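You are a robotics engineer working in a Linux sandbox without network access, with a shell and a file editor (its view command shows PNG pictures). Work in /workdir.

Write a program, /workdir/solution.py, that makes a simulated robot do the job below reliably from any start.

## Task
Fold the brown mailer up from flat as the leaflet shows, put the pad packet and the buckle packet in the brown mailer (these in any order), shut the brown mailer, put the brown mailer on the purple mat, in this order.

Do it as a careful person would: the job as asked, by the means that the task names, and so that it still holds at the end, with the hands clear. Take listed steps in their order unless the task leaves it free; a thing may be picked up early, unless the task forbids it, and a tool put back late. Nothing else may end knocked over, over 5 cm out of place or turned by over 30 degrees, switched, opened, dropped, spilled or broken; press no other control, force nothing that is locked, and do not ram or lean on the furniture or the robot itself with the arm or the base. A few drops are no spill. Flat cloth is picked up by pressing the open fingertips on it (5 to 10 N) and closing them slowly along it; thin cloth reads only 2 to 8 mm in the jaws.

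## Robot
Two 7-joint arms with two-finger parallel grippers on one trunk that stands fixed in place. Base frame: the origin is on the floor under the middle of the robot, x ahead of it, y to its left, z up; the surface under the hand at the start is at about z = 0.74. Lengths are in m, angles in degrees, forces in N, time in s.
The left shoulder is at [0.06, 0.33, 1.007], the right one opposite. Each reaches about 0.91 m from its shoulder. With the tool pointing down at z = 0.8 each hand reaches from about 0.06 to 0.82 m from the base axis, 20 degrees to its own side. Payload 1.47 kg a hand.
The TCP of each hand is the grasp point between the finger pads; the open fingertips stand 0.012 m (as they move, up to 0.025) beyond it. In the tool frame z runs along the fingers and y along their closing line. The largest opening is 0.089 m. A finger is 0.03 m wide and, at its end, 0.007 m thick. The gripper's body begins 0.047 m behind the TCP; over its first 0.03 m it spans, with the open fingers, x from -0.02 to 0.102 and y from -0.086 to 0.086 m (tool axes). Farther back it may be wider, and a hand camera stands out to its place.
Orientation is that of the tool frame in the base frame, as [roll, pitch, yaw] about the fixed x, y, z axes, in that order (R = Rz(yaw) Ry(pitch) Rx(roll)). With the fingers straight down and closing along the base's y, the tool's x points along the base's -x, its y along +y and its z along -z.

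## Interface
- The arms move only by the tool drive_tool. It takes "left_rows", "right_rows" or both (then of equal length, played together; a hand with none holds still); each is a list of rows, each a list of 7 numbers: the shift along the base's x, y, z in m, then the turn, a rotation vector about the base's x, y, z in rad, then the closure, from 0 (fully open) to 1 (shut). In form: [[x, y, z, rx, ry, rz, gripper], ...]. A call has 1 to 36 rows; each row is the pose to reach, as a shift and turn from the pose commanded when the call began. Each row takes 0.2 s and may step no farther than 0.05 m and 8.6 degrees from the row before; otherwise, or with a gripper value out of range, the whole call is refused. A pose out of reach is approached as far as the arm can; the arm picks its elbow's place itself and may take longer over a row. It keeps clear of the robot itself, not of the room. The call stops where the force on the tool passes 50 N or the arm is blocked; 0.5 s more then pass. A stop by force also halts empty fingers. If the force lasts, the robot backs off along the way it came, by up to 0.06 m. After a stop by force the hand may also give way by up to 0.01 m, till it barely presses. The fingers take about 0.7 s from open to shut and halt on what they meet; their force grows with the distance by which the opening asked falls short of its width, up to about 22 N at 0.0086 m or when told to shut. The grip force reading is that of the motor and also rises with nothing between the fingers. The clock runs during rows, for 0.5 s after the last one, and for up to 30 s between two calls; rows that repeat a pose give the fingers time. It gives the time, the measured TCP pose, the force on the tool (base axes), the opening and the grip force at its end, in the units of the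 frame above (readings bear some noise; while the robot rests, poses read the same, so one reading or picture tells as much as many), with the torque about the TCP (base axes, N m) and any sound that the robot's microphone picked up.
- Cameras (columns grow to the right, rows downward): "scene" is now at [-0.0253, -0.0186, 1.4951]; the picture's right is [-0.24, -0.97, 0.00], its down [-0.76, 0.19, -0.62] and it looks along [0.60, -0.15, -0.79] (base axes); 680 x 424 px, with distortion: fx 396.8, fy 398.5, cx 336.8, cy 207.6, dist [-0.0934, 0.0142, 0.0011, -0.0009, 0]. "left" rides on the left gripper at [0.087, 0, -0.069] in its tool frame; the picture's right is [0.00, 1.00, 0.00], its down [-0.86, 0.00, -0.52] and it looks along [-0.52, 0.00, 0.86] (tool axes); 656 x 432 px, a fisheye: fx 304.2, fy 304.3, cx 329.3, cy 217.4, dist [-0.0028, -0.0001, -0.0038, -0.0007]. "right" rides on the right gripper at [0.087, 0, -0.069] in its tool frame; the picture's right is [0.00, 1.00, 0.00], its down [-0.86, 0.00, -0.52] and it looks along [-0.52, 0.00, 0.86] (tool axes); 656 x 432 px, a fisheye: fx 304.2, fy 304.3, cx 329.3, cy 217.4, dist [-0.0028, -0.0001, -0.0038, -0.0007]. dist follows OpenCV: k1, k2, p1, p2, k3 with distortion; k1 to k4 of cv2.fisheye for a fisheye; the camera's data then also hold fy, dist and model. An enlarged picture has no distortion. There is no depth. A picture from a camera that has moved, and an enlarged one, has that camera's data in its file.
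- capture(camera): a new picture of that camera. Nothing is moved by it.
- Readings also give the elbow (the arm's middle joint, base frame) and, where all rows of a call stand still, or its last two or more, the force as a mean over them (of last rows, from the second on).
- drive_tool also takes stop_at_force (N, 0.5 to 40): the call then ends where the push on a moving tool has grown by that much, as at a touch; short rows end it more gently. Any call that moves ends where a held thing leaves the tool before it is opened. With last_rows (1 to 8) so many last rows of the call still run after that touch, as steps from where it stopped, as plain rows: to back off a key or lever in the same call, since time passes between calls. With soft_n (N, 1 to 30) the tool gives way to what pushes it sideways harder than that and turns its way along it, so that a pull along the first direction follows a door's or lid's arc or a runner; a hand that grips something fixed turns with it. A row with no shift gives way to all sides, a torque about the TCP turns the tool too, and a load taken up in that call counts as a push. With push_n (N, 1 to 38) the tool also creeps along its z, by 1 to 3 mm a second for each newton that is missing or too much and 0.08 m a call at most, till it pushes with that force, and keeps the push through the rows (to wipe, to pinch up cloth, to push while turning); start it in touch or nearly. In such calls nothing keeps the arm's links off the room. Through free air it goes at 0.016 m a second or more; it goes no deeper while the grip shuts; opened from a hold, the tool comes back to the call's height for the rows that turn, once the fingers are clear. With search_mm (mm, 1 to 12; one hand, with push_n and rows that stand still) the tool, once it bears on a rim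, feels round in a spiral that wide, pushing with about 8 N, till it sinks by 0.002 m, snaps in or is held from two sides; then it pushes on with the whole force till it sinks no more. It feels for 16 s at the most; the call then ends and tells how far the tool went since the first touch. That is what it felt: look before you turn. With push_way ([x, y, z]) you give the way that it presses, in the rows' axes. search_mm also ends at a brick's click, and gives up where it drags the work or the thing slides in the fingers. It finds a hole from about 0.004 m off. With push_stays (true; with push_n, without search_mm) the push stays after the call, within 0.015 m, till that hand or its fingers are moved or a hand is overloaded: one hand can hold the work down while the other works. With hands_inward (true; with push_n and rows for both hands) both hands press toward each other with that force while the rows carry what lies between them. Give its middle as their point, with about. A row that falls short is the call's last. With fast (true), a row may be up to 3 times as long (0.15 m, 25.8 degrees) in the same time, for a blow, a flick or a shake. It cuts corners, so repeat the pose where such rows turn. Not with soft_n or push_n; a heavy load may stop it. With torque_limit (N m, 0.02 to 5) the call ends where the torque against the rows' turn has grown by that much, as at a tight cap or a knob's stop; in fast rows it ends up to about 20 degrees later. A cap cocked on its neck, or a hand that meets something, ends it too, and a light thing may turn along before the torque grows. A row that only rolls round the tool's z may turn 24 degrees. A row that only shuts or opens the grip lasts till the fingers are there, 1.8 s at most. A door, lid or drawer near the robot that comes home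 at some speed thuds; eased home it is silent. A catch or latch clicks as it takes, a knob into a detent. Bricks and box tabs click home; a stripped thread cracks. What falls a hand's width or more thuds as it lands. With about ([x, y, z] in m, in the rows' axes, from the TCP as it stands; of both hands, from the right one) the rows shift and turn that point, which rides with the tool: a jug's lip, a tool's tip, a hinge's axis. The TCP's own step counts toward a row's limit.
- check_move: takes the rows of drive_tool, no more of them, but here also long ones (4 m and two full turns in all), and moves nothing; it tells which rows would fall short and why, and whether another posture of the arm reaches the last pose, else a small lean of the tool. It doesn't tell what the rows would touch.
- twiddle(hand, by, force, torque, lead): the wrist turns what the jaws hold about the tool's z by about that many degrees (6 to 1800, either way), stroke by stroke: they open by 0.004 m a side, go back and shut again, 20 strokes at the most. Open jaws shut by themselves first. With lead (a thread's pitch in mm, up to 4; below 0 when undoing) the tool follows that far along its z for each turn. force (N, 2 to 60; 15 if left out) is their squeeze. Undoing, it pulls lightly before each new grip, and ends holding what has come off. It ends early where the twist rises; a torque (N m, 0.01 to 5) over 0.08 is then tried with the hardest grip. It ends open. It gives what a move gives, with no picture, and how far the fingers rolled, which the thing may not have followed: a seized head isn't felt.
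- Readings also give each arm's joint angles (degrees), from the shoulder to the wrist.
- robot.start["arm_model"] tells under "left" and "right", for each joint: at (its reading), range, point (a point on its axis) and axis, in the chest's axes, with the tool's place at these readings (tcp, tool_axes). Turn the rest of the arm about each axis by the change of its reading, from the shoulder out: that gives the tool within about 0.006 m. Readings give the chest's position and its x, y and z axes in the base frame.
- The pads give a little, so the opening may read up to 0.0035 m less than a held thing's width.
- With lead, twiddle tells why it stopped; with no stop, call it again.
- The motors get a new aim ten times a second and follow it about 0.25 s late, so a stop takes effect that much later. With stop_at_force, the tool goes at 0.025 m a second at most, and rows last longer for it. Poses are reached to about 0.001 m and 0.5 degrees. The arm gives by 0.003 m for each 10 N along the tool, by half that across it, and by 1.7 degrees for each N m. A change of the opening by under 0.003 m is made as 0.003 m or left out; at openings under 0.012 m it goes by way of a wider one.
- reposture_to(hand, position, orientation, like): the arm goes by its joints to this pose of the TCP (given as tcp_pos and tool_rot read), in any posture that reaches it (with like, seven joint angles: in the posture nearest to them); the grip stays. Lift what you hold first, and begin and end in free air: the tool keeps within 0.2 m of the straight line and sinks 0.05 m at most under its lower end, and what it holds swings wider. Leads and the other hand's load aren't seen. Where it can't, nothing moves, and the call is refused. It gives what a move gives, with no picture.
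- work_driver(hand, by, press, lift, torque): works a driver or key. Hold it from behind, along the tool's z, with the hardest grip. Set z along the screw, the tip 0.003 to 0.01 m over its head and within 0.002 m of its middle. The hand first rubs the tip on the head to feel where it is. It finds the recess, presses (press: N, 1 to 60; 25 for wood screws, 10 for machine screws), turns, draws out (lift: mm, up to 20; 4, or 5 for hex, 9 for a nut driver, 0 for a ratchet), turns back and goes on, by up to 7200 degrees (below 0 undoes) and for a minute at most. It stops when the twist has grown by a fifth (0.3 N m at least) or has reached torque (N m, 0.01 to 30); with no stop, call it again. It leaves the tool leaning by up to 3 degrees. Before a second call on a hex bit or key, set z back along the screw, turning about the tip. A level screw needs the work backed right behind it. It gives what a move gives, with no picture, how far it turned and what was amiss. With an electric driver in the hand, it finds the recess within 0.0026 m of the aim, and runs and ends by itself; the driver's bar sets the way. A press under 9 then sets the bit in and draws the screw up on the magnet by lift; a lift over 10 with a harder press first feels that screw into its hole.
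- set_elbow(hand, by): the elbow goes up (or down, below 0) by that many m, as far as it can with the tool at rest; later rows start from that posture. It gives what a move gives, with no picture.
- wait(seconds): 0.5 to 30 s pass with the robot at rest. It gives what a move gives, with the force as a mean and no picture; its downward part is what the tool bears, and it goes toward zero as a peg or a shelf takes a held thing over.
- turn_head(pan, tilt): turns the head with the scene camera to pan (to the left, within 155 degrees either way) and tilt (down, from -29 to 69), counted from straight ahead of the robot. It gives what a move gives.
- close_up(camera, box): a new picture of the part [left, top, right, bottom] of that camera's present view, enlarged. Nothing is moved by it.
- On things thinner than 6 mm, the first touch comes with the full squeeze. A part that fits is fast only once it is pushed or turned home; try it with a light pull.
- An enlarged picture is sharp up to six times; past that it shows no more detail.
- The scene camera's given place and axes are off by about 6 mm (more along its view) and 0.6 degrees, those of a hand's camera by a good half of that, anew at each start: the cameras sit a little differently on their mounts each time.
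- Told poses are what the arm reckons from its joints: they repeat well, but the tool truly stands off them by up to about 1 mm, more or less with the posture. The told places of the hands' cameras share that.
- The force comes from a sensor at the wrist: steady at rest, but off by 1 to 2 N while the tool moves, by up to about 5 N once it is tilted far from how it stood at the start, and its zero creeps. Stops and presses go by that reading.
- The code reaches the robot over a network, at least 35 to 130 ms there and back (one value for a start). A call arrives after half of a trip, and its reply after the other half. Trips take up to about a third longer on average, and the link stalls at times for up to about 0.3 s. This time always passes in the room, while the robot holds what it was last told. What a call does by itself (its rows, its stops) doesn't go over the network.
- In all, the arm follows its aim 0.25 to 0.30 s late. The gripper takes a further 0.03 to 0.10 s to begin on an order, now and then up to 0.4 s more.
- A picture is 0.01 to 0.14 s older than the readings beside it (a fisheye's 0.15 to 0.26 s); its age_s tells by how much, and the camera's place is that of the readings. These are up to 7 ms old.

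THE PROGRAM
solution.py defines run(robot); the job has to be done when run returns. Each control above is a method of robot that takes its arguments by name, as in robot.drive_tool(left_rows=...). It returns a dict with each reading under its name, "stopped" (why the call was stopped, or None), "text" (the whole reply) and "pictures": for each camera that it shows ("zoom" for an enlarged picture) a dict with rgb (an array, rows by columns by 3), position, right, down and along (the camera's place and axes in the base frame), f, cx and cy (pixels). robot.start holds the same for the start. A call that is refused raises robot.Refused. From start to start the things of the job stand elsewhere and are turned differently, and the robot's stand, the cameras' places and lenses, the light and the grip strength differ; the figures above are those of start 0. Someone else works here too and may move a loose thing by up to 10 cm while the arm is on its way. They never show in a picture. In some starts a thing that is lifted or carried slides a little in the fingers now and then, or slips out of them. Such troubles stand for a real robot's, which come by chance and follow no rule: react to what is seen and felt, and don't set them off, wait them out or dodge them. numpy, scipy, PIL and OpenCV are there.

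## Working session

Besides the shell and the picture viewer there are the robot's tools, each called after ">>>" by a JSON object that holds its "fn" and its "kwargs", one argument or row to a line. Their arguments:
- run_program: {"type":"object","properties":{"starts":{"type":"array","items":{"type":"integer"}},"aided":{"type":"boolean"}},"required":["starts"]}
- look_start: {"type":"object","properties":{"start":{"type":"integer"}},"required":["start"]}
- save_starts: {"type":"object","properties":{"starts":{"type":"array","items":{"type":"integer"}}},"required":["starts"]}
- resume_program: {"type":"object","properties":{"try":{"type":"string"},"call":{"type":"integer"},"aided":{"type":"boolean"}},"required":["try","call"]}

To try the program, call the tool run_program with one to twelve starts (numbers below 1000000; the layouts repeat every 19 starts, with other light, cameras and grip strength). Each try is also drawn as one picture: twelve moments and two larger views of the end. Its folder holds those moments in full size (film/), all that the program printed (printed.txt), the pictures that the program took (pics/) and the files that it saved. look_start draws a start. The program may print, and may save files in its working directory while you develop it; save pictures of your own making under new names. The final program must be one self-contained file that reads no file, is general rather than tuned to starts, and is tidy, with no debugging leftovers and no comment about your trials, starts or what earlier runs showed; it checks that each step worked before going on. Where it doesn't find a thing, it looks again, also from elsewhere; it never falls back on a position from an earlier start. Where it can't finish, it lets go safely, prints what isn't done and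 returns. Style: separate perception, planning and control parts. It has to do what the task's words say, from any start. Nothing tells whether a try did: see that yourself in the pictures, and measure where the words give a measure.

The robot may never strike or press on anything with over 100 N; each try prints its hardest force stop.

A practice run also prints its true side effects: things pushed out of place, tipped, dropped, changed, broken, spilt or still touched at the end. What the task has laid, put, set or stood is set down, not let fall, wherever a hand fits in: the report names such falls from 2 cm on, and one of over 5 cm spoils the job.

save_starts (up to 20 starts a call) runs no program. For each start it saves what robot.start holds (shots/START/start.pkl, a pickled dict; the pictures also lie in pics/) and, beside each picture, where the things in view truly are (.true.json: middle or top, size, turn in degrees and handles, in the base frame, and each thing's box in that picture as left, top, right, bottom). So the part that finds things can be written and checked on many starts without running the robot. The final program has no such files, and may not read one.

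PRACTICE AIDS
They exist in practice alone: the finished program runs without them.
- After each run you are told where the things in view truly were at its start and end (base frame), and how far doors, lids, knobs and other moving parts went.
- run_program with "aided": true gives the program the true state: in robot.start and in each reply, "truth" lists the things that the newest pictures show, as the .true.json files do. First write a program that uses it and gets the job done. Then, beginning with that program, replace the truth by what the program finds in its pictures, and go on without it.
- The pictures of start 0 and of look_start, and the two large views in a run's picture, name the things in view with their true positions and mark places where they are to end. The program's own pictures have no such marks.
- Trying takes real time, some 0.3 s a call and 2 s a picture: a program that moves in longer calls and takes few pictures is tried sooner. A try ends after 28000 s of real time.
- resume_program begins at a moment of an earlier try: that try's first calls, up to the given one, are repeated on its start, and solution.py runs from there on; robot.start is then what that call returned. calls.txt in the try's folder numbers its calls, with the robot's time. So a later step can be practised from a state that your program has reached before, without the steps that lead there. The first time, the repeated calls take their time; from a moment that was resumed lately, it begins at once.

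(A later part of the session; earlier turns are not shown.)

```bash
cd /workdir && cat src/c_planning.py
```

```text
# ================================================================================================
# Planning
# ================================================================================================

FULL_GAP = 88.9
SHOULDER = {side: np.array([330.0 * side, 60, 267]) for side in HAND}
MIRROR = np.diag([-1.0, 1, 1])


class Pose(namedtuple("Pose", "tip axes gap")):
    """A hand: the point between its fingertips, its tool axes and the opening of its jaws."""

    def __new__(cls, tip, axes, gap=0):
        return super().__new__(cls, np.array(tip, float), axes, float(gap))

    def but(self, x=None, y=None, z=None, gap=None):
        tip = [old if new is None else new for old, new in zip(self.tip, (x, y, z))]
        return Pose(tip, self.axes, self.gap if gap is None else gap)

    def moved(self, x=0, y=0, z=0):
        return Pose(self.tip + (x, y, z), self.axes, self.gap)

    def backed(self, distance):
        """Drawn back along the fingers."""
        return self.moved(*-distance * self.axes[:, 2])

    def toward(self, other, share):
        rotation = Rotation.from_rotvec(share * turn_between(self.axes, other.axes)).as_matrix()
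        return Pose(self.tip + share * (other.tip - self.tip), rotation @ self.axes,
                    self.gap + share * (other.gap - self.gap))

    def angle_to(self, other):
        return np.degrees(np.linalg.norm(turn_between(self.axes, other.axes)))

    def on(self, side):
        """This pose of the right hand, as it is for the hand of the given side."""
        if side == RIGHT:
            return self
        return Pose(MIRROR @ self.tip, MIRROR @ self.axes * (1, -1, 1), self.gap)

    def out_of(self, place):
        return Pose(place.outward(self.tip), place.axes @ self.axes, self.gap)

    def into(self, place):
        return Pose(place.inward(self.tip), place.axes.T @ self.axes, self.gap)


def on_side(side, path):
    return [pose.on(side) for pose in path]


def aim(camera, toward=0, lean=0):
    """Tool axes with the fingers down, the camera at one azimuth and a lean toward another."""
    return turn(heading(toward + 90), lean) @ turn(Z, camera) @ np.diag([1.0, -1, -1])


def bearing(side, point):
    return azimuth(point - SHOULDER[side])


def reach_to(side, points):
    return np.linalg.norm((points - SHOULDER[side])[..., :2], axis=-1)


def elbow_out(side, pose):
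    """Joint angles like those of an upright hand at this bench pose, with the elbow outward."""
    roll = side * wrap(bearing(side, pose.tip) - azimuth(pose.axes[:, 0]))
    return -50, 25, 80, 125, -25, 55, min(roll + 20, 160)


TUCK_POSTURE = (-112, -18, 110, 121, 80, 83, 53)
WING_POSTURE = (-120, -35, 115, 125, 90, 95, -138)
LEANING_POSTURE = (-35, 25, 62, 143, -55, 30, -100)
ASIDE = Pose((250, 440, 170), aim(-120))
OUT_OF_VIEW = Pose((430, 350, 250), aim(-150))
CALIBRATION_POSES = (Pose((140, 0, 120), aim(-115)), Pose((140, 125, 120), aim(65)))


def finger_reach(axes, way, gap=0):
    """How far the fingertips stand out from the point between them, along a way."""
    x, y, z = axes.T @ way
    return 12 * abs(x) + (6 + gap / 2) * abs(y) + 3 * np.hypot(x, z) - 3 * z


def pad_at(point, axes, gap, facing):
    """The pose in which the pad that faces the given way has its lower edge at a point."""
    closing = axes[:, 1] * np.sign(axes[:, 1] @ facing)
    return Pose(np.asarray(point) + closing * gap / 2, axes, gap)


def pads_at(first, second, camera):
    """The pose in which the lower edges of the two pads are at two points."""
    apart = np.subtract(second, first)
    y = unit(apart)
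    x = unit(heading(camera) - y * (heading(camera) @ y))
    y = y * -np.sign(np.cross(x, y)[2])
    return Pose(first + apart / 2, np.stack([x, y, np.cross(x, y)], 1), np.linalg.norm(apart))


class Flap(namedtuple("Flap", "hinge flat folding")):
    """A panel that runs from `hinge` along `flat` when unfolded and turns toward `folding`."""

    def along(self, angle):
        return self.flat * cosd(angle) + self.folding * sind(angle)

    def point(self, radius, angle, behind=HALF_CARD):
        return self.hinge + radius * self.along(angle) - behind * self.along(angle + 90)

    def pushed(self, axes, radius, angle):
        """Shut fingers against the panel's outer face."""
        behind = HALF_CARD + finger_reach(axes, self.along(angle + 90))
        return Pose(self.point(radius, angle, behind), axes)


class Peel:
    """Lifting a flap off the table by the friction of one pad on the flap's free edge.

    `push` is the force on the edge. A small lift to `trial` lets the pad bite, and one to `crack`
    breaks the fresh crease, while the pad moves in by `give` to follow a flap that bends.
    """

    GAP, LEAN = 60, 7

    def __init__(self, hinge, outward, length, camera, push, trial, crack, give):
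        self.flap = Flap(np.array([*hinge, HALF_CARD]), outward, Z)
        self.length, self.camera = length, camera
        self.push, self.trial, self.crack, self.give = push, trial, crack, give

    def axes(self, angle):
        x = turn(np.cross(self.flap.flat, Z), angle) @ heading(self.camera)
        z = -self.flap.along(90 - self.LEAN)
        z = unit(z - x * (x @ z))
        return np.stack([x, np.cross(z, x), z], 1)

    def at(self, inset, angle):
        """The pad `inset` inside the flap's edge, with the flap at an angle."""
        point = self.flap.point(self.length - inset, angle)
        return pad_at(point, self.axes(angle), self.GAP, -self.flap.flat)

    def on_table(self, inset):
        return self.at(inset, 0).moved(z=-1.5)

    def under(self, angle, overlap, inset):
        """The flap's edge resting `overlap` up the pad."""
        pose = self.at(0, angle)
        return pose.moved(*(overlap * pose.axes[:, 2] - inset * self.flap.flat))

    def hover(self, height=100):
        return self.at(-5, 0).moved(z=height)

    def meet(self, inset):
        return [self.hover(2)] + [self.on_table(v) for v in (-5, -5, 0, inset, inset)]

    def bite(self, inset):
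        shares = (0.15, 0.3, 0.45, 0.6, 0.8, 1, 1, 1, 1, 1, 1, 0.7, 0.5, 0.3)
        return ([self.on_table(inset)] * 2 + [self.at(inset, self.trial * s) for s in shares]
                + [self.at(inset / 2, self.trial * 0.15), self.at(-3, self.trial * 0.1)]
                + [self.on_table(v) for v in (-3, 0, inset, inset)])

    def lower(self, inset):
        shares = ((1, 1), (1, 1), (0.9, 0.8), (0.8, 0.6), (0.6, 0.45), (0.3, 0.3), (0, 0.25))
        return ([self.at(inset * a, self.crack * b) for a, b in shares]
                + [self.at(-5, self.crack * 0.2)])

    def raise_to(self, end, touch):
        """Carry the cracked flap up. `touch` is the inset at which the pad meets its edge."""
        return [self.under(3.5, 6, -6)] + [
            self.under(a, 6 + max(0, a - 32) / 5, (touch + self.push / 2) * cosd(a))
            for a in (4, *np.linspace(4, end, 22))]


# --- Moving the blank ---------------------------------------------------------------------------

NOTCH, NOTCH_ANGLE = np.array([132, 53, 0]), 24
SMALL_TURN = 15


def work_place(mat, free_depth):
    """Where the mailer is folded: squarely before the robot, clear of mat and leaflet."""
    return Place(min(0, mat.x - MAT_SIZE[0] / 2 - 235), min(475, free_depth - 282), 0)


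def tray_place(blank, free_depth):
    """With its lid up the tray needs less room, and can stand where the arms are not cramped."""
    return Place(blank.x, min(470, free_depth - 210), 0)


def turning_point(goal, free_depth, table_front):
    """Where the blank has room to turn about its centre."""
    y = min(max(goal.y + BLANK_CENTRE[1], table_front + 170), free_depth - BLANK_RADIUS - 20)
    return np.array([goal.x - 10, y, 0])


def notch_pose(side, place, diagonal, play):
    """Shut fingers on the table, in the notch between an ear and a side flap."""
    x_way = side * np.sign(cosd(place.yaw + diagonal * NOTCH_ANGLE))
    signs = np.array([x_way, x_way * diagonal, 0])
    corner = place.outward(signs * NOTCH)
    lean = np.interp(reach_to(side, corner), (630, 760), (0, 28))
    axes = aim(-90 - 35 * side, bearing(side, corner) + 180, lean)
    tip = corner + (finger_reach(axes, -Z) + 0.3) * Z
    for way in (place.axes * signs).T[:2]:
        tip += way * (finger_reach(axes, -way) + play)
    return Pose(tip, axes)


def drag_stroke(start, pivot, goal):
    """Paths for two fingers that cage the blank by opposite notches and slide it to the goal.

    A large turn is made about the pivot, and only as far as the arms get without crossing.
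    """
    wanted = wrap(goal.yaw - start.yaw)

    def rate(diagonal):
        first = wrap(start.yaw + diagonal * NOTCH_ANGLE, 180)
        last = np.clip(first + wanted, -72, 72)
        return abs(first) > 72, abs(first + wanted - last), max(abs(first), abs(last))

    diagonal = min((1, -1), key=rate)
    left_over = rate(diagonal)[1]
    centre = start.outward(BLANK_CENTRE)
    yaw = start.yaw + wanted - np.sign(wanted) * left_over
    stops = [(*centre, start.yaw)]
    if abs(wanted) > SMALL_TURN:
        stops += [(*pivot, start.yaw), (*pivot, yaw)]
    if not left_over:
        stops += [(*goal.outward(BLANK_CENTRE), yaw)]
    places = [start]
    for a, b in zip(stops, stops[1:]):
        count = 2 + int(np.abs(np.subtract(b, a) / (5.5, 5.5, 1, 2.2)).max())
        places += [Place(*(stop[:3] - turn(Z, stop[3]) @ BLANK_CENTRE)[:2], stop[3])
                   for stop in np.linspace(a, b, count)]
    paths = {}
    for side in HAND:
        come, leave = ([notch_pose(side, place, diagonal, 22).moved(z=z) for z in (40, 8, 1)]
                       + [notch_pose(side, place, diagonal, play) for play in range(22, 0, -4)]
                       for place in (start, places[-1]))
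        paths[side] = come + [notch_pose(side, p, diagonal, 2) for p in places] + leave[::-1]
    return paths


def drag_route(start, pivot, goal):
    """The points that the blank's centre passes."""
    stops = [start.outward(BLANK_CENTRE), goal.outward(BLANK_CENTRE)]
    if abs(wrap(goal.yaw - start.yaw)) > SMALL_TURN:
        stops.insert(1, pivot)
    return np.concatenate([np.linspace(a, b, 12) for a, b in zip(stops, stops[1:])])


def clearance(points, route):
    """How far points are from all that the blank may sweep along a route."""
    return np.linalg.norm(points[..., None, :2] - route[:, :2], axis=-1).min(-1) - BLANK_RADIUS


# --- Folding the tray ---------------------------------------------------------------------------

FRONT_HOLD = Pose((12, 24, 3), aim(-23, 157, 52), 30)
BACK_HOLD = Pose((-10, -8, 3), aim(-80, 180, 35))
FLAP_HOLD = Pose((-170, 0, 3), aim(0, 180, 40), 70)
TRAY_PUSH = Pose((0, 33, 10), aim(-90, -90, 18), 70)
FLOOR_HOLD = Pose((-45, -3, 3), aim(-70, 200, 28))
FRONT_PEEL = Peel((29, -51.5), -Y, 57, camera=0, push=10, trial=12, crack=40, give=0)
BACK_PEEL = Peel((95, 51.5), Y, 145.1, camera=-19.5, push=5.5, trial=15, crack=40, give=3)
SIDE_PEEL = {side: Peel((88.2 * side, -27), side * X, 119.3, camera=-90, push=4, trial=14,
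                        crack=44, give=4) for side in HAND}
ROLL_SHAPES = {"flat": (0, 0, 0), "cracked": (10, 7, 1), "sagging": (45, 8, 3),
               "bent": (47, 52, 8), "sprung": (51, 44, 63), "rolled": (90, 85, 95)}


def roll_folds(side, shape):
    return {f"{HAND[side]} {name}": angle
            for name, angle in zip(("wall", "crest", "liner"), ROLL_SHAPES[shape])}


def wall(way, x):
    """The front (-1) or back (+1) wall, at one point of its crease."""
    return Flap(np.array([x, 51.5 * way, HALF_CARD]), way * Y, Z)


def front_crease():
    """Paths that overbend the front wall, so that it springs back upright, and that leave it."""
    peel = FRONT_PEEL
    bend = ([peel.at(-5, 2)] + [peel.under(a, 6 + a / 30, 6 * cosd(a)) for a in range(8, 90, 8)]
            + [peel.at(10, a) for a in range(100, 165, 8)])
    leave = [peel.at(10, a) for a in (145, 125, 105, 85, 75)] + [peel.at(10, 75).moved(60, 0, 70)]
    return [[pose.moved(x=35) for pose in path] for path in (bend, leave)]


def back_release():
    peel = BACK_PEEL
    return ([peel.under(a, 18, 0) for a in range(85, 30, -10)]
            + [peel.under(35, 18, -20), peel.under(35, -50, -20)])


def back_crease(start, end=178):
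    """Paths that lift the back wall by the lid's wing, overbend it and leave it."""
    def by_wing(angle, radius=132, x=98):
        return wall(1, x).pushed(aim(0, 0, 15), radius, angle)

    def by_wall(angle, radius=48, x=10):
        return wall(1, x).pushed(aim(0, 90, 12), radius, angle)

    crossing = [by_wall(126, 110, 50), by_wall(128, 50)]
    bend = ([by_wing(start, 190), by_wing(start - 6, 160)]
            + [by_wing(a) for a in np.linspace(start + 9, 125, 9)] + crossing
            + [by_wall(a) for a in np.linspace(136, end, 12)])
    leave = crossing[::-1] + [by_wing(a) for a in range(120, 79, -10)] + [by_wing(76, 160, 190)]
    return bend, leave


def ear_crease(side, way):
    """Paths to the front (-1) or back (+1) ear of a side, to overbend it and to leave it."""
    ear = Flap(np.array([84.9, 51.5 * way, 20]), X, -way * Y)
    towards, leans = ((5, -38), (46, 40)) if way > 0 else ((-35, -15), (35, 35))

    def pushing(angle):
        axes = aim(-104 - 4 * way, *(np.interp(angle, (0, 90), v) for v in (towards, leans)))
        return ear.pushed(axes, np.interp(angle, (0, 80, 120, 170), (38, 30, 28, 36)), angle)

    behind = pushing(-55).but(x=104, y=113 * way)
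    if way > 0:
        come = [behind.but(175, -20, 110), behind.but(x=175, z=60), behind.but(x=150), behind]
    else:
        come = [behind.but(z=85), behind]
    bend = [pushing(a) for a in np.linspace(-35, 164, 12)]
    leave = [pushing(a) for a in (140, 110, 85, 70)] + [pushing(65).moved(60, -8 - 7 * way, 65)]
    return [on_side(side, path) for path in (come, bend, leave)]


def roll_over(side):
    """Paths that bend the raised side flap over the ears and that leave it."""
    def pushing(x, z, gap=32):
        return pad_at((x, -20, z), aim(-90), gap, -X).on(side)

    bend = [pushing(60, 97, 40), pushing(52, 88), pushing(48, 76), pushing(47, 66), pushing(47, 59)]
    return bend, [pushing(47, 64), pushing(50, 80), pushing(55, 100), pushing(70, 135)]


def roll_gather(side):
    """Raise a bent side flap, with one finger over its liner and the other behind its wall."""
    pads = ((120, 135, 165, 120), (150, 112, 192, 80), (144, 82, 186, 48), (131, 79, 173, 45),
            (118, 78, 160, 44), (108, 76, 150, 42), (98, 74, 140, 40), (88, 73, 130, 40),
            (77, 73, 120, 41), (66, 71, 110, 43), (56, 67, 100, 45), (48, 60, 93, 46),
            (46, 54, 92, 46))
    return on_side(side, [pads_at((a, -20, b), (c, -20, d), -90) for a, b, c, d in pads])


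def roll_home(side):
    """Sweep the liner down against the outer wall, ending with both pinched."""
    path = [pad_at((46, -20, 48), aim(-90, 0, 2), 46, X)]
    for angle, radius, outer in ((115, 42, 90), (125, 44, 90), (135, 46, 91), (145, 46, 92),
                                 (153, 45, 92), (160, 43, 92), (166, 41, 92), (171, 39, 92),
                                 (176, 37, 91)):
        x, z = 81.5 - radius * sind(angle), 60 + radius * cosd(angle)
        path.append(pad_at((x, -20, z), aim(-90), outer - x, X))
    return on_side(side, path + [WALL_PINCH.but(gap=gap) for gap in (8, 0, 0, 0)])


def wall_nudges():
    """The left hand's path to push the back wall upright by its wing, and then the front wall."""
    def back(angle):
        return wall(1, 112).pushed(aim(-90, 10, 40), 120, angle)

    def front(angle):
        return wall(-1, 60).pushed(aim(-90, -60, 20), 45, angle)

    path = [back(60).but(x=165, y=0), back(66).but(x=165)]
    path += [back(a) for a in (66, 76, 84, 90, 94, 94, 94, 86, 80)]
    path += [back(80).but(x=165), back(80).but(x=165, y=0), front(55).but(z=90)]
    path += [front(a) for a in (55, 70, 80, 87, 93, 93, 93, 82, 70)]
    return on_side(LEFT, path + [front(70).but(z=90), front(70).but(x=170, z=120)])


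WALL_PINCH = Pose((84.9, -20, 24), aim(-90))
WALL_GRIP = Pose((84.9, -18, 26), aim(-90, -90, 22))
CREST_PRESS = Pose((81, -20, 60), aim(-90))

# --- Handling the packets -----------------------------------------------------------------------

GRASP_LEAN, CARRYING_HEIGHT = 13, 24
PACKET_BERTH = {"pad": (-26, 4, 7), "buckle": (39, 4, -13)}  # x, y, tilt from the side wall


class Grasp(namedtuple("Grasp", "camera lean width")):
    """A way to hold a packet: the camera's azimuth, the lean toward it, the width in the jaws."""

    def pose(self, x, y):
        axes = aim(self.camera, self.camera, self.lean)
        return Pose((x, y, finger_reach(axes, -Z) + 2.5), axes)

    def strain(self, x, y):
        """Below 1 where the left arm's length and wrist allow this grasp at a spot."""
        tip, axes, _ = self.pose(x, y)
        back = SHOULDER[LEFT] - tip + 300 * Z
        wrist = tip - 272 * axes[:, 2] + 76 * unit(back - axes[:, 2] * (back @ axes[:, 2]))
        return max(np.linalg.norm(wrist - SHOULDER[LEFT]) / 615,
                   abs(wrap(self.camera - bearing(LEFT, tip))) / 145)


def choose_grasp(name, place):
    """The grasp with which a packet can go into the tray, or else one that reaches it."""
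    length, width, _ = PACKET_SIZE[name]
    options = [Grasp(place.yaw + swing, lean, size)
               for size, swings in ((width, (0, 180)), (length, (90, 270)))
               for lean in (GRASP_LEAN, -10, -25, -38)
               for swing in sorted(swings, key=lambda s: abs(wrap(place.yaw + s - 40)))]
    return min(options, key=lambda grasp: max(grasp.strain(place.x, place.y), 1))


def parking_spot(packet, others, route, table_corners):
    """The nearest spot in easy reach of the left hand that is clear of blank and packets."""
    low, high = table_corners + [[55], [-55]]
    x, y = np.mgrid[low[0]:high[0]:10, low[1]:high[1]:10]
    spots = np.stack([x.ravel(), y.ravel(), np.zeros(x.size)], 1)
    lack = np.maximum(55 - clearance(spots, route), 0)
    lack += np.maximum(abs(reach_to(LEFT, spots) - 500) - 110, 0)
    for other in others:
        lack += np.maximum(120 - np.linalg.norm(spots - other, axis=1), 0)
    return spots[np.argmin(50 * lack + np.linalg.norm(spots - packet, axis=1))]


def into_tray(name, start, grasp):
    """Path, in the mailer's frame, that takes a held packet from `start` to over its berth."""
    x, y, tilt = PACKET_BERTH[name]
    camera = wrap(grasp.camera - 90) + 90
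    gate = np.array([-190, -10, start.tip[2]])
    path = []
    for share in np.linspace(0, 1, 7)[1:]:
        swung = camera + share * (-70 - camera)
        path.append(Pose(start.tip + share * (gate - start.tip), aim(swung, swung, grasp.lean)))
    axes = turn(Y, tilt) @ aim(-90, -90, grasp.lean)
    berth = Pose((x, y, 2 * HALF_CARD + finger_reach(axes, -Z, grasp.width + 8) + 1.5), axes)
    return path + [berth.but(x=-140, z=88), berth.but(z=88)], berth


# --- Shutting and carrying ----------------------------------------------------------------------

LID = Flap(np.array([-40, 51.5, 58.3]), Z, -Y)
LID_LENGTH = 99.8
CREST_HOLD = pad_at((86.5, 0, 60), aim(-90, 0, 35), 20, X)


def tuck_crease():
    """Paths that pinch the tuck flap from the right, overbend it and leave it."""
    def holding(angle, gap=2):
        fold = turn(X, angle)
        return Pose((0, 51.5, 158.1) + fold @ (55, 0, 27),
                    fold @ aim(0, 0, np.interp(angle, (0, 110), (60, 84))), gap)

    come = [holding(0, 30).moved(90, 0, 50)] + [holding(0, gap) for gap in (30, 12, 2, 2, 2)]
    leave = [holding(a) for a in (115, 100, 85, 75)] + [holding(75, 24)] * 2
    return come, [holding(a) for a in range(8, 129, 8)], leave + [leave[-1].moved(x=120)]


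def wing_crease(side):
    """Paths to a wing of the upright lid, to overbend it and to leave it."""
    wing = Flap(np.array([77, 51.5, 112]), X, -Y)

    def pushing(angle):
        toward = np.interp(angle, (0, 140), (15, -42))
        radius = np.interp(angle, (45, 105), (42, 38))
        return wing.pushed(aim(toward + 175, toward, 68), radius, angle)

    behind = pushing(-15)
    come = [behind.but(185, 20, 130), behind.but(x=165), behind]
    leave = [pushing(a) for a in (140, 115, 90, 70)] + [pushing(70).moved(75, -15, 20)]
    return [on_side(side, p) for p in (come, [pushing(a) for a in range(0, 166, 15)], leave)]


def lid_shutting():
    """Paths on which one finger pulls the lid down while the other steers the tuck flap in."""
    def steering(lid, tuck, on_lid, on_tuck):
        flap = Flap(LID.point(LID_LENGTH, lid, 0), Z, -Y)
        return pads_at(LID.point(on_lid, lid), flap.point(on_tuck, lid + tuck), 0)

    def pressing(lid, on_lid, y, z):
        return pads_at(LID.point(on_lid, lid), (LID.hinge[0], y, z), 0)

    steer = [steering(*row) for row in (
        (-6, 66, 96, 44), (0, 72, 94, 44), (7, 72, 92, 44), (14, 72, 88, 44), (20, 72, 84, 44),
        (28, 74, 76, 42), (35, 78, 68, 40), (40, 88, 62, 38), (44, 98, 58, 36), (48, 108, 56, 35),
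        (52, 114, 55, 34), (56, 116, 55, 33), (60, 114, 55, 31), (64, 110, 55, 28),
        (67, 106, 55, 25))]
    press = [pressing(*row) for row in (
        (70, 56, -49, 73), (75, 57, -54, 73), (81, 58, -56, 70), (86, 59, -56, 67),
        (90, 60, -56, 64), (93, 60, -56, 63), (95, 60, -56, 62.5))]
    return [steer[0].but(-170, 0, 200), steer[0].but(x=-130, z=220), steer[0].but(z=220)], steer, press


def clamp(squeeze, lean, lift=0):
    """Both hands against the shut mailer's ends. The left one leans back to reach farther."""
    poses = {}
    for side, axes, gap in ((LEFT, aim(-60, -150, lean), 0), (RIGHT, aim(180, 0, 20), 56)):
        end = Flap(np.array([88.2 * side, 0, HALF_CARD]), Z, -side * X)
        poses[side] = end.pushed(axes, 34, 0).moved(-side * squeeze, 0, lift).but(gap=gap)
    return poses


def carrying_lean(place):
    return np.interp(reach_to(LEFT, place.origin), (530, 930), (20, 55))


def spot_on_mat(mat):
    """The mat's middle, or a little short of it where the left arm would be at full stretch."""
    away = (mat.origin - SHOULDER[LEFT])[:2]
    short = np.clip(np.linalg.norm(away) - 940, 0, 18)
    return Place(*(mat.origin[:2] - short * unit(away * (0.6, 1))), mat.yaw)
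```

```bash
cd /workdir && cat src/d_control.py
```

```text
# ================================================================================================
# Control
# ================================================================================================

class Hitch(Exception):
    """A step went wrong in a way that a new try may mend."""


class GiveUp(Exception):
    """The job cannot be finished."""


def fingertip_length(gap):
    """From the TCP to the fingertips, which reach farther as the jaws shut."""
    return np.sqrt(55.0 ** 2 - (gap / 2 - 9) ** 2) - 29.9


def tcp_of(pose):
    """A bench pose as the robot takes it: the TCP's position and axes in the base frame."""
    return to_base(pose.tip - fingertip_length(pose.gap) * pose.axes[:, 2]), BENCH_AXES @ pose.axes


class Arms:
    """Moves both hands through poses given in `frame`."""

    def __init__(self, robot):
        self.robot, self.reading, self.frame = robot, robot.start, BENCH
        self.aims = {side: self._measured(side, self.gap(side)) for side in HAND}
        self.zero = {side: np.zeros(3) for side in HAND}

    def _measured(self, side, gap):
        angles = self.reading[f"{HAND[side]}_tool_rot"]
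        axes = BENCH_AXES.T @ Rotation.from_euler("xyz", angles, degrees=True).as_matrix()
        tcp = to_bench(self.reading[f"{HAND[side]}_tcp_pos"])
        return Pose(tcp + fingertip_length(gap) * axes[:, 2], axes, gap)

    def gap(self, side):
        return 1000 * self.reading[f"{HAND[side]}_finger_gap"]

    def on_wall(self, side):
        """Whether the jaws hold three layers of card."""
        return 7.5 < self.gap(side) < 12

    def aimed(self, side):
        return self.aims[side].into(self.frame)

    def relaxed(self, side):
        """The pose at which the hand would stand as it does but press on nothing."""
        return self._measured(side, self.aims[side].gap).into(self.frame)

    def force(self, side):
        push = np.array(self.reading[f"{HAND[side]}_ft_force"]) - self.zero[side]
        return push @ BENCH_AXES @ self.frame.axes

    def tare(self, side):
        self.zero[side] = np.array(self.reading[f"{HAND[side]}_ft_force"])

    def heard(self, sound):
        return re.search(f"heard.*{sound}", self.reading["text"]) is not None

    def wait(self, seconds):
        self.reading = self.robot.wait(seconds=seconds)

    def follow(self, side, path, **manner):
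        return self.move({side: path}, **manner)

    def move(self, paths, step=35, swing=8, holding=False, **options):
        """Play paths, by side, together. Tells whether a touch (stop_at_force) ended them."""
        rows = self._rows(paths, step, swing)
        while rows:
            count = 1
            while count < min(len(rows), 36) and all(
                    self.aims[side].angle_to(pose) < 170 for side, pose in rows[count].items()):
                count += 1
            self.reading = self.robot.drive_tool(**options, **{
                f"{HAND[side]}_rows": [self._row(side, row[side]) for row in rows[:count]]
                for side in paths})
            why = self.reading["stopped"]
            if not why and "out of reach" not in self.reading["text"]:
                self.aims.update(rows[count - 1])
                rows = rows[count:]
                continue
            at_row = re.search(r"row (\d+)", why or "")
            done = min(int(at_row.group(1)), count) if at_row else count
            self._resume_from(rows[:done])
            if not why:
                if max(np.linalg.norm(self.aims[s].tip - rows[done - 1][s].tip) for s in paths) > 12:
                    raise Hitch("a pose is out of reach")
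                rows = rows[done:]
            elif "left the tool" in why:
                if holding:
                    raise Hitch("the load slipped from the fingers")
                rows = rows[done - 1:]
            elif "stop_at_force" in options:
                return True
            else:
                raise Hitch(why)
        return False

    def _rows(self, paths, step, swing):
        """The paths as bench poses, with as many in between as the steps' limits call for."""
        rows, last = [], {side: self.aims[side] for side in paths}
        for index in range(max(map(len, paths.values()))):
            goal = {side: path[min(index, len(path) - 1)].out_of(self.frame)
                    for side, path in paths.items()}
            count = int(np.ceil(max(
                max(np.linalg.norm(pose.tip - last[side].tip) / step, 1,
                    pose.angle_to(last[side]) / swing, abs(pose.gap - last[side].gap) / 25)
                for side, pose in goal.items()) - 1e-6))
            rows += [{side: last[side].toward(goal[side], (k + 1) / count) for side in paths}
                     for k in range(count)]
            last = goal
        return rows

    def _row(self, side, pose):
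        (start, start_axes), (end, end_axes) = tcp_of(self.aims[side]), tcp_of(pose)
        closure = np.clip(1 - pose.gap / FULL_GAP, 0, 1)
        return np.r_[end - start, turn_between(start_axes, end_axes), closure].tolist()

    def _resume_from(self, rows):
        """After a call that fell short, take over the pose that the robot now holds."""
        for side, pose in rows[-1].items():
            measured = self._measured(side, pose.gap)
            if "row's line" in self.reading["text"]:
                line = [self.aims[side]] + [row[side] for row in rows]
                measured = min((a.toward(b, s) for a, b in zip(line, line[1:])
                                for s in np.linspace(0, 1, 21)),
                               key=lambda p: np.linalg.norm(p.tip - measured.tip))
            self.aims[side] = measured

    def repose(self, side, pose, posture=None, frame=None):
        """Go through free air by the joints, into a known posture. The jaws stay as they are."""
        pose = pose.out_of(frame or self.frame).but(gap=self.aims[side].gap)
        position, axes = tcp_of(pose)
        try:
            self.reading = self.robot.reposture_to(
                hand=HAND[side], position=position.tolist(),
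                orientation=Rotation.from_matrix(axes).as_euler("xyz", degrees=True).tolist(),
                like=[float(angle) for angle in posture or elbow_out(side, pose)])
        except self.robot.Refused as refusal:
            raise Hitch(str(refusal)) from refusal
        self.aims[side] = self._measured(side, pose.gap) if self.reading["stopped"] else pose
        if self.reading["stopped"]:
            raise Hitch(self.reading["stopped"])

    def stand_aside(self, *sides, pose=ASIDE):
        for side in sides:
            goal = pose.on(side)
            if np.linalg.norm(self.aims[side].tip - goal.tip) > 1:
                self.repose(side, goal, frame=BENCH)

    def retreat(self, side):
        """Open a hand where it is, draw it back and stand it aside."""
        if self.aimed(side).tip[2] < 150:
            eased = self.relaxed(side).but(gap=np.clip(self.gap(side) + 12, 25, FULL_GAP))
            with suppress(Hitch):
                self.follow(side, [eased] * 3 + [eased.backed(90)])
        self.stand_aside(side)

    def press(self, side, pose, force):
        """Come down on a point from above and bear on it, without pushing it sideways."""
        touching = pose.moved(z=finger_reach(pose.axes, -Z, pose.gap))
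        self.tare(side)
        self.follow(side, [touching.moved(z=z) for z in (25, 6, 1, -3)])
        for _ in range(3):
            felt = self.force(side)
            deeper = np.clip((force - felt[2]) / 2.2, -3, 5)
            if abs(deeper) < 1 and np.linalg.norm(felt[:2]) < 2:
                break
            yielding = felt[:2] / 2 * (1 + deeper / max(felt[2] / 2.2, 2))
            self.follow(side, [self.aimed(side).moved(*yielding, -deeper)] * 2)

    def lift(self, side, height):
        eased = self.aimed(side).but(*self.relaxed(side).tip)
        self.follow(side, [eased, eased.moved(z=4), eased.but(z=max(height, eased.tip[2] + 4))])

    def crack(self, side, peel):
        """Break a flat flap's crease. Gives the inset at which the pad meets its edge."""
        self.follow(side, [peel.hover(50), peel.hover(8)])
        self.tare(side)
        inset = 0.9 * peel.push
        self.follow(side, peel.meet(inset), step=8)
        inset += np.clip((peel.push + 1 - self.force(side) @ peel.flap.flat) / 1.5, -2, 4)
        self.follow(side, peel.bite(inset))
        touch = inset - self.force(side) @ peel.flap.flat / 1.8
        for quarter in range(4):
            self.follow(side, [peel.at(inset + peel.give * s / 4, peel.crack * (quarter + s) / 4)
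                               for s in (0.25, 0.5, 0.75, 1)])
            push = self.force(side) @ peel.flap.along(peel.crack * (quarter + 1) / 4)
            if push < 1:
                self.lift(side, 100)
                raise Hitch("the pad lost the flap's edge")
            inset += peel.give / 4 + np.clip((peel.push - push) / 2, -1.5, 2.5)
        self.follow(side, peel.lower(inset), step=10)
        return touch

    def crease(self, side, bend, leave, seconds):
        """Overbend a panel and hold it there, so that the card takes a set."""
        self.follow(side, bend)
        self.wait(seconds)
        self.follow(side, leave)
```

```bash
cd /workdir && cat src/e_job.py
```

```text
# ================================================================================================
# The job
# ================================================================================================

class Job:
    """The steps of the job, each checked by eye or by feel and tried again where it failed."""

    def __init__(self, robot):
        self.arms, self.eyes = Arms(robot), Eyes(robot)
        self.route = []
        self.steps = [
            ("lay the blank out", self.lay_out),
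            ("fold the front wall up", self.fold_front),
            ("fold the back wall up", self.fold_back),
            ("push the tray out", self.push_out),
            ("fold the right ears in", lambda: self.fold_ears(RIGHT)),
            ("roll the right wall over", lambda: self.roll_side(RIGHT)),
            ("fold the left ears in", lambda: self.fold_ears(LEFT)),
            ("roll the left wall over", lambda: self.roll_side(LEFT)),
            ("square the walls", self.square_walls),
            ("lock the left wall", lambda: self.lock_side(LEFT)),
            ("lock the right wall", lambda: self.lock_side(RIGHT)),
            ("put the buckle packet in", lambda: self.pack("buckle")),
            ("put the pad packet in", lambda: self.pack("pad")),
            ("fold the tuck flap", self.fold_tuck),
            ("fold the right wing", lambda: self.fold_wing(RIGHT)),
            ("fold the left wing", lambda: self.fold_wing(LEFT)),
            ("shut the lid", self.shut),
            ("put the mailer on the mat", self.dispatch),
        ]
        self.holds = {}
        self.shapes = dict.fromkeys(HAND, "flat")
        self.free_depth = None

    def run(self):
        while self.steps:
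            self.attempt(self.steps[0][1])
            self.steps.pop(0)

    def attempt(self, step, tries=4):
        for tries_left in reversed(range(tries)):
            try:
                return step()
            except Hitch as hitch:
                if not tries_left:
                    raise GiveUp(hitch) from hitch
                self.withdraw()

    def withdraw(self, fully=False):
        """Take the hands out of the way. A wall that would spring open stays pinched."""
        arms = self.arms
        for side in HAND:
            if side not in self.holds:
                arms.retreat(side)
        self.let_go(*[side for side, hold in reversed(self.holds.items())
                      if fully or hold is not WALL_PINCH or not arms.on_wall(side)])

    # --- Looking --------------------------------------------------------------------------------

    def find(self, what, finder):
        found = self.eyes.search(finder)
        if found is None:
            raise Hitch(f"the {what} is not in sight")
        return found

    def locate(self):
        """Look at the mailer and take its frame for the moves to come."""
        self.eyes.inspect()
        if not self.eyes.track():
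            self.withdraw()
            self.find("mailer", self.eyes.find_mailer)
            raise Hitch("the mailer is not where it was")
        self.arms.frame = self.eyes.mailer.place

    def fold(self, name):
        return self.eyes.mailer.folds.get(name, 0)

    # --- Holding --------------------------------------------------------------------------------

    def hold_down(self, spot, force):
        """Press the card on the table with the left hand."""
        arms = self.arms
        if self.holds.get(LEFT) is spot:
            return
        arms.repose(LEFT, spot.moved(-70, -10, 130))
        self.locate()
        arms.follow(LEFT, [spot.moved(z=80)])
        arms.press(LEFT, spot, force)
        self.holds[LEFT] = spot

    def hold_wall(self, side):
        """Pinch a finished side wall."""
        arms = self.arms
        if self.holds.get(side) is WALL_GRIP:
            return
        self.let_go(*HAND)
        above = WALL_GRIP.but(gap=30).backed(75)
        arms.repose(side, above.moved(80, 0, 20).on(side), LEANING_POSTURE)
        self.locate()
        closing = [WALL_GRIP.but(gap=gap) for gap in (30, 14, 0, 0, 0)]
        arms.follow(side, on_side(side, [above, *closing, WALL_GRIP.moved(z=-4)]))
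        self.holds[side] = WALL_GRIP
        if not arms.on_wall(side):
            raise Hitch("the wall is not between the fingers")

    def let_go(self, *sides):
        """Take holding hands off the mailer and out of the way."""
        arms = self.arms
        for side in filter(self.holds.get, sides):
            spot = self.holds.pop(side)
            if spot is WALL_GRIP or spot is WALL_PINCH:
                eased = arms.aimed(side).but(*arms.relaxed(side).tip)
                opened = eased.but(gap=30 if spot is WALL_GRIP else 84)
                arms.follow(side, [eased, opened, opened, opened.backed(85)])
            else:
                arms.lift(side, 85)
            arms.follow(side, [arms.aimed(side).but(x=170 * side, z=120).moved(y=-15)])
            arms.stand_aside(side)
            if spot is WALL_PINCH:
                self.read_side(side)

    # --- Laying the blank out -------------------------------------------------------------------

    def lay_out(self):
        arms, eyes = self.arms, self.eyes
        arms.stand_aside(*HAND, pose=OUT_OF_VIEW)
        eyes.face_bench()
        mat = self.find("mat", Plan.mat)
        start = self.find("blank", eyes.find_mailer)
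        depth = self.free_depth = eyes.plan.free_depth(-200, 160)
        goal = work_place(mat, depth)
        pivot = turning_point(goal, depth, eyes.plan.corners[0, 1])
        self.route = drag_route(start, pivot, goal)
        for name, centre in eyes.plan.packets().items():
            if clearance(centre, self.route) < 35:
                self.attempt(lambda: self.park(name, self.pick(name)))
        self.drag(pivot, goal)
        self.calibrate()

    def drag(self, pivot, goal):
        arms, eyes = self.arms, self.eyes
        arms.frame = BENCH
        for _ in range(6):
            if eyes.mailer.place.near(goal, 22, 4):
                return
            paths = drag_stroke(eyes.mailer.place, pivot, goal)
            if arms.aimed(RIGHT).tip[2] > 120:
                for side, path in paths.items():
                    arms.repose(side, path[0].moved(z=60))
            else:
                arms.move(paths)
            self.find("blank", eyes.find_mailer)
        raise Hitch("the blank does not slide")

    def calibrate(self):
        arms, eyes = self.arms, self.eyes
        arms.frame, views = eyes.mailer.place, []
        for side in HAND:
            arms.repose(side, CALIBRATION_POSES[0].on(side))
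        first, last = CALIBRATION_POSES
        for path in ([first], [Pose((first.tip + last.tip) / 2, aim(155)), last]):
            arms.move({side: on_side(side, path + path[-1:] * 2) for side in HAND},
                      swing=16, fast=True)
            views += [eyes.view(camera) for camera in HAND.values()]
        arms.stand_aside(*HAND)
        if not eyes.calibrate(views):
            raise Hitch("the cameras do not agree on the blank")
        eyes.assume(dict.fromkeys(list(PANELS)[1:], 0))
        arms.frame = eyes.mailer.place

    # --- Folding the tray -----------------------------------------------------------------------

    def fold_front(self):
        arms, eyes = self.arms, self.eyes
        self.hold_down(FRONT_HOLD, 30)
        self.locate()
        arms.repose(RIGHT, FRONT_PEEL.hover().moved(x=90))
        if self.fold("front") < 12:
            arms.crack(RIGHT, FRONT_PEEL)
        else:
            arms.follow(RIGHT, [FRONT_PEEL.hover().moved(x=35)])
        arms.crease(RIGHT, *front_crease(), seconds=4)
        arms.stand_aside(RIGHT)
        self.let_go(*HAND)
        eyes.inspect()
        angle = eyes.read({a: {"front": a, **{f"{word} front ear": -30 * (a > 60)
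                                              for word in HAND.values()}}
                           for a in range(0, 111, 3)})
        if angle < 70:
            raise Hitch("the front wall does not stand")

    def fold_back(self):
        arms, eyes = self.arms, self.eyes
        if self.fold("back") < 25:
            self.hold_down(BACK_HOLD, 20)
            self.locate()
            arms.repose(RIGHT, BACK_PEEL.hover().moved(x=60, y=-40))
            arms.follow(RIGHT, BACK_PEEL.raise_to(95, arms.crack(RIGHT, BACK_PEEL)))
            if arms.force(RIGHT)[1] < 1:
                raise Hitch("the back wall did not come up")
            arms.follow(RIGHT, back_release())
            eyes.assume({"back": 39})
            arms.lift(LEFT, 90)
            arms.follow(LEFT, [FLAP_HOLD.moved(z=90)])
            arms.press(LEFT, FLAP_HOLD, 25)
            self.holds[LEFT] = FLAP_HOLD
        else:
            self.hold_down(FLAP_HOLD, 25)
            arms.repose(RIGHT, Pose((220, 60, 190), aim(0)))
        arms.crease(RIGHT, *back_crease(min(self.fold("back") - 3, 70)), seconds=4)
        arms.stand_aside(RIGHT)
        self.let_go(*HAND)
        eyes.inspect()
        angle = eyes.read({a: {"back": a, **{f"{word} back ear": -30 * (a > 60)
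                                             for word in HAND.values()}}
                           for a in range(0, 111, 2)})
        eyes.read_fold("front", 60, 100, 2)
        if angle < 84:
            raise Hitch("the back wall does not stand")

    def push_out(self):
        arms = self.arms
        self.locate()
        goal = tray_place(arms.frame, self.free_depth)
        if goal.y > arms.frame.y + 15:
            arms.repose(RIGHT, TRAY_PUSH.moved(60, -30, 100))
            arms.follow(RIGHT, [TRAY_PUSH.moved(0, -25, 80), TRAY_PUSH.moved(y=-12), TRAY_PUSH])
            arms.frame = goal
            arms.follow(RIGHT, [TRAY_PUSH], step=8)
            arms.follow(RIGHT, [TRAY_PUSH.moved(*shift) for shift in (
                (0, -12, 0), (0, -25, 80), (100, -30, 110))])
            arms.stand_aside(RIGHT)
            self.eyes.mailer = Mailer(goal, self.eyes.mailer.folds)
            self.locate()

    def hold_for(self, side):
        """Steady the tray while the hand of a side builds that side."""
        if -side in self.holds:
            return
        if self.shapes[-side] == "rolled":
            self.hold_wall(-side)
        elif side == RIGHT:
            self.hold_down(FLOOR_HOLD, 18)
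        else:
            self.roll_side(RIGHT)

    def fold_ears(self, side):
        arms, eyes = self.arms, self.eyes
        ears = {1: f"{HAND[side]} back ear", -1: f"{HAND[side]} front ear"}
        self.hold_for(side)
        self.locate()
        for way, name in ears.items():
            if self.fold(name) < 75:
                come, bend, leave = ear_crease(side, way)
                arms.crease(side, come + bend, leave, seconds=3.5)
        arms.stand_aside(side)
        eyes.assume(dict.fromkeys(ears.values(), 92))
        eyes.inspect()
        eyes.read_fold("back", 64, 100, 2)
        eyes.read_fold("front", 64, 100, 2)
        if min([eyes.read_fold(name, -40, 120, 4) for name in ears.values()]) < 75:
            raise Hitch("an ear does not stay folded")

    def read_side(self, side):
        self.eyes.inspect()
        self.shapes[side] = self.eyes.read({name: roll_folds(side, name) for name in ROLL_SHAPES})
        return self.shapes[side]

    def roll_side(self, side):
        """Roll a side wall over its ears and keep it pinched."""
        arms, peel = self.arms, SIDE_PEEL[side]
        if side in self.holds:
            return
        shape = self.read_side(side)
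        self.hold_for(side)
        self.locate()
        if shape in ("flat", "cracked", "sagging"):
            arms.follow(side, [peel.hover()])
            touch = arms.crack(side, peel) if shape == "flat" else 2
            bend, leave = roll_over(side)
            arms.crease(side, peel.raise_to(100, touch) + bend, leave, seconds=2)
        if shape == "rolled":
            arms.follow(side, [WALL_PINCH.but(z=z, gap=30).on(side) for z in (110, 24)])
            arms.follow(side, [WALL_PINCH.on(side)] * 4)
        else:
            arms.follow(side, roll_gather(side))
            arms.follow(side, roll_home(side))
        self.holds[side] = WALL_PINCH
        if not arms.on_wall(side):
            raise Hitch("the side wall did not close")
        self.eyes.assume(roll_folds(side, "rolled"))
        arms.follow(side, [arms.aimed(side).moved(z=-6)])
        if self.holds[-side] is FLOOR_HOLD:
            self.let_go(-side)

    def square_walls(self):
        """Push the front and back walls upright, so that their ears sink under the crests."""
        arms, eyes = self.arms, self.eyes
        self.hold_for(LEFT)
        self.let_go(LEFT)
        self.locate()
        arms.follow(LEFT, wall_nudges())
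        arms.stand_aside(LEFT)
        eyes.inspect()
        if min(eyes.read_fold(name, 70, 100, 2) for name in ("back", "front")) < 84:
            raise Hitch("the walls lean outward")

    def lock_side(self, side):
        """Draw the liner's tab into the floor by sliding the pinch down, then press it home."""
        arms = self.arms
        self.roll_side(side)
        for _ in range(9):
            arms.follow(side, [arms.aimed(side).moved(*arms.force(side)[:2] / 2, -2.5)] * 4)
            if arms.heard("click"):
                break
        else:
            arms.wait(6)
        self.let_go(side)
        if self.shapes[side] == "rolled":
            self.locate()
            arms.follow(side, [CREST_PRESS.moved(z=50).on(side)])
            arms.press(side, CREST_PRESS.on(side), 20)
            self.holds[side] = CREST_PRESS
            arms.wait(2)
            self.let_go(side)
            self.eyes.assume({"front": 90, "back": 90})
        if self.read_side(side) != "rolled":
            raise Hitch("the side wall did not lock")

    # --- Handling the packets -------------------------------------------------------------------

    def find_packet(self, name):
        self.arms.stand_aside(LEFT, pose=OUT_OF_VIEW)
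        return self.find(f"{name} packet", lambda plan: plan.packets().get(name))

    def pick(self, name):
        """Take a packet in the left hand and lift it off the table. Gives the grasp."""
        arms, eyes = self.arms, self.eyes
        arms.frame = BENCH
        near = self.find_packet(name)
        rough, _ = fit_packet(eyes.zoom(near[None], margin=90), name, near)
        grasp = choose_grasp(name, rough)
        gap = min(grasp.width + 26, FULL_GAP)
        arms.repose(LEFT, grasp.pose(rough.x, rough.y).moved(z=90))
        arms.follow(LEFT, [grasp.pose(rough.x, rough.y).moved(z=35).but(gap=gap)] * 2)
        place, clarity = fit_packet(eyes.view("left"), name, rough)
        if clarity < CLEAR_EDGES or abs(wrap(place.yaw - rough.yaw, 180)) > 20:
            raise Hitch(f"the {name} packet is not where it was")
        grasp = grasp._replace(camera=grasp.camera + wrap(place.yaw - grasp.camera, 90))
        spot = grasp.pose(place.x, place.y).but(gap=gap)
        arms.follow(LEFT, [spot.moved(z=22)])
        if arms.follow(LEFT, [spot], step=5, stop_at_force=8):
            raise Hitch("a finger came down on something")
        held = spot.but(gap=grasp.width - 10)
        arms.follow(LEFT, [held.moved(z=z) for z in (0, 0, 0, 0, 8, CARRYING_HEIGHT)], holding=True)
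        if abs(arms.gap(LEFT) - grasp.width) > 5:
            raise Hitch(f"the {name} packet is not in the fingers")
        return grasp

    def set_down(self, pose):
        """Lower the held packet to a pose and let go. Tells whether it got far enough down."""
        arms, start = self.arms, self.arms.aimed(LEFT)
        arms.follow(LEFT, [pose.but(gap=start.gap)], step=5, holding=True, stop_at_force=5)
        if arms.aimed(LEFT).tip[2] > pose.tip[2] + 28:
            arms.follow(LEFT, [start], holding=True)
            return False
        opened = arms.aimed(LEFT).but(gap=arms.gap(LEFT) + 8)
        arms.follow(LEFT, [opened] * 4 + [opened.backed(20), opened.backed(20).moved(z=65)])
        return True

    def park(self, name, grasp):
        """Put a held packet down out of the blank's way."""
        arms, plan = self.arms, self.eyes.plan
        others = [centre for other, centre in plan.packets().items() if other != name]
        x, y, _ = parking_spot(arms.aimed(LEFT).tip, others, self.route, plan.corners)
        arms.follow(LEFT, [arms.aimed(LEFT).but(x, y)], step=25, holding=True)
        self.set_down(grasp.pose(x, y))

    def is_packed(self, name):
        self.arms.stand_aside(LEFT, pose=OUT_OF_VIEW)
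        self.locate()
        return self.eyes.evidence.holds(self.eyes.mailer, name)

    def pack(self, name):
        arms = self.arms
        self.let_go(*HAND)
        if self.is_packed(name):
            return
        grasp = self.pick(name)
        if grasp.lean != GRASP_LEAN or grasp.width != PACKET_SIZE[name][1]:
            self.park(name, grasp)
            grasp = self.pick(name)
        self.locate()
        start = arms.aimed(LEFT)
        path, berth = into_tray(name, start, grasp)
        path = [start] + [pose.but(gap=start.gap) for pose in path]
        arms.follow(LEFT, path, step=25, holding=True)
        if self.set_down(berth):
            arms.follow(LEFT, [arms.aimed(LEFT).but(-170, -10, 120)])
        else:
            arms.follow(LEFT, path[::-1], step=25, holding=True)
            self.set_down(start.moved(z=-CARRYING_HEIGHT))
        if not self.is_packed(name):
            raise Hitch(f"the {name} packet is not in the mailer")

    # --- Shutting and carrying ------------------------------------------------------------------

    def fold_tuck(self):
        arms = self.arms
        self.hold_wall(LEFT)
        self.locate()
        come, bend, leave = tuck_crease()
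        arms.repose(RIGHT, come[0].moved(x=30), TUCK_POSTURE)
        arms.follow(RIGHT, come)
        arms.crease(RIGHT, bend, leave, seconds=4)
        arms.stand_aside(RIGHT)
        self.eyes.inspect()
        if self.eyes.read_fold("tuck", 0, 100, 4) < 55:
            raise Hitch("the tuck flap does not stay folded")

    def fold_wing(self, side):
        arms = self.arms
        self.hold_wall(-side)
        self.locate()
        come, bend, leave = wing_crease(side)
        arms.repose(side, come[0], WING_POSTURE)
        arms.crease(side, come + bend, leave, seconds=4)
        arms.stand_aside(side)
        self.eyes.inspect()
        if self.eyes.read_fold(f"{HAND[side]} wing", 0, 120, 4) < 78:
            raise Hitch("the wing does not stay folded")

    def shut(self):
        arms, eyes = self.arms, self.eyes
        self.let_go(*HAND)
        come, steer, press = lid_shutting()
        arms.repose(RIGHT, CREST_HOLD.moved(80, -10, 60))
        self.locate()
        arms.follow(RIGHT, [CREST_HOLD.moved(*shift) for shift in (
            (30, -10, 50), (5, 0, 12), (0, 0, 3), (0, 0, 0), (0, 0, -3), (0, -1, -6))])
        self.holds[RIGHT] = CREST_HOLD
        arms.repose(LEFT, come[0])
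        arms.follow(LEFT, come)
        arms.follow(LEFT, steer + press, step=10)
        arms.wait(3)
        arms.follow(LEFT, [press[-1].moved(z=10), press[-1].moved(z=50),
                           press[-1].but(x=-170, z=130)])
        arms.stand_aside(LEFT)
        self.let_go(*HAND)
        eyes.assume({"tuck": 90})
        eyes.inspect()
        if eyes.read_fold("lid", 0, 92, 2, HAND.values()) < 84:
            raise Hitch("the lid does not stay shut")

    def dispatch(self):
        arms, eyes = self.arms, self.eyes
        arms.stand_aside(RIGHT, pose=OUT_OF_VIEW)
        goal = spot_on_mat(self.find("mat", Plan.mat))
        start_lean, end_lean = carrying_lean(eyes.mailer.place), carrying_lean(goal)
        for side, pose in clamp(-40, start_lean, 60).items():
            arms.repose(side, pose, LEANING_POSTURE if side == LEFT else None)
        self.locate()
        start = arms.frame

        def both(pairs):
            arms.move({side: [pair[side] for pair in pairs] for side in HAND}, step=20)

        both([clamp(-12, start_lean)])
        arms.tare(RIGHT)
        both([clamp(squeeze, start_lean) for squeeze in (-2, 4.5, 4.5)])
        if arms.force(RIGHT)[0] < 3:
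            raise Hitch("the hands do not bear on the mailer")
        both([clamp(4.5, start_lean, lift) for lift in (3, 8, 14)])
        arms.frame = BENCH
        both([{side: pose.out_of(Place(*(1 - s) * np.array(start) + s * np.array(goal)))
               for side, pose in clamp(4.5, start_lean + s * (end_lean - start_lean), 14).items()}
              for s in np.linspace(0, 1, 13)[1:]])
        arms.frame = goal
        eyes.mailer = Mailer(goal, eyes.mailer.folds)
        both([clamp(squeeze, end_lean, lift) for squeeze, lift in (
            (4.5, 8), (4.5, 4), (4.5, 1), (4.5, 1), (0, 1), (-4, 1), (-14, 1), (-25, 100))])
        arms.stand_aside(*HAND, pose=OUT_OF_VIEW)
        self.locate()
        if not arms.frame.near(self.find("mat", Plan.mat), 30, 10):
            raise Hitch("the mailer is not on the mat")


def run(robot):
    job = Job(robot)
    try:
        job.run()
    except (GiveUp, Hitch, robot.Refused) as trouble:
        print(f"Stopped: {trouble}. Not done: {', '.join(what for what, _ in job.steps)}.")
        try:
            job.withdraw(fully=True)
        except (Hitch, robot.Refused) as trouble:
            print(f"The hands could not be taken clear: {trouble}.")
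```

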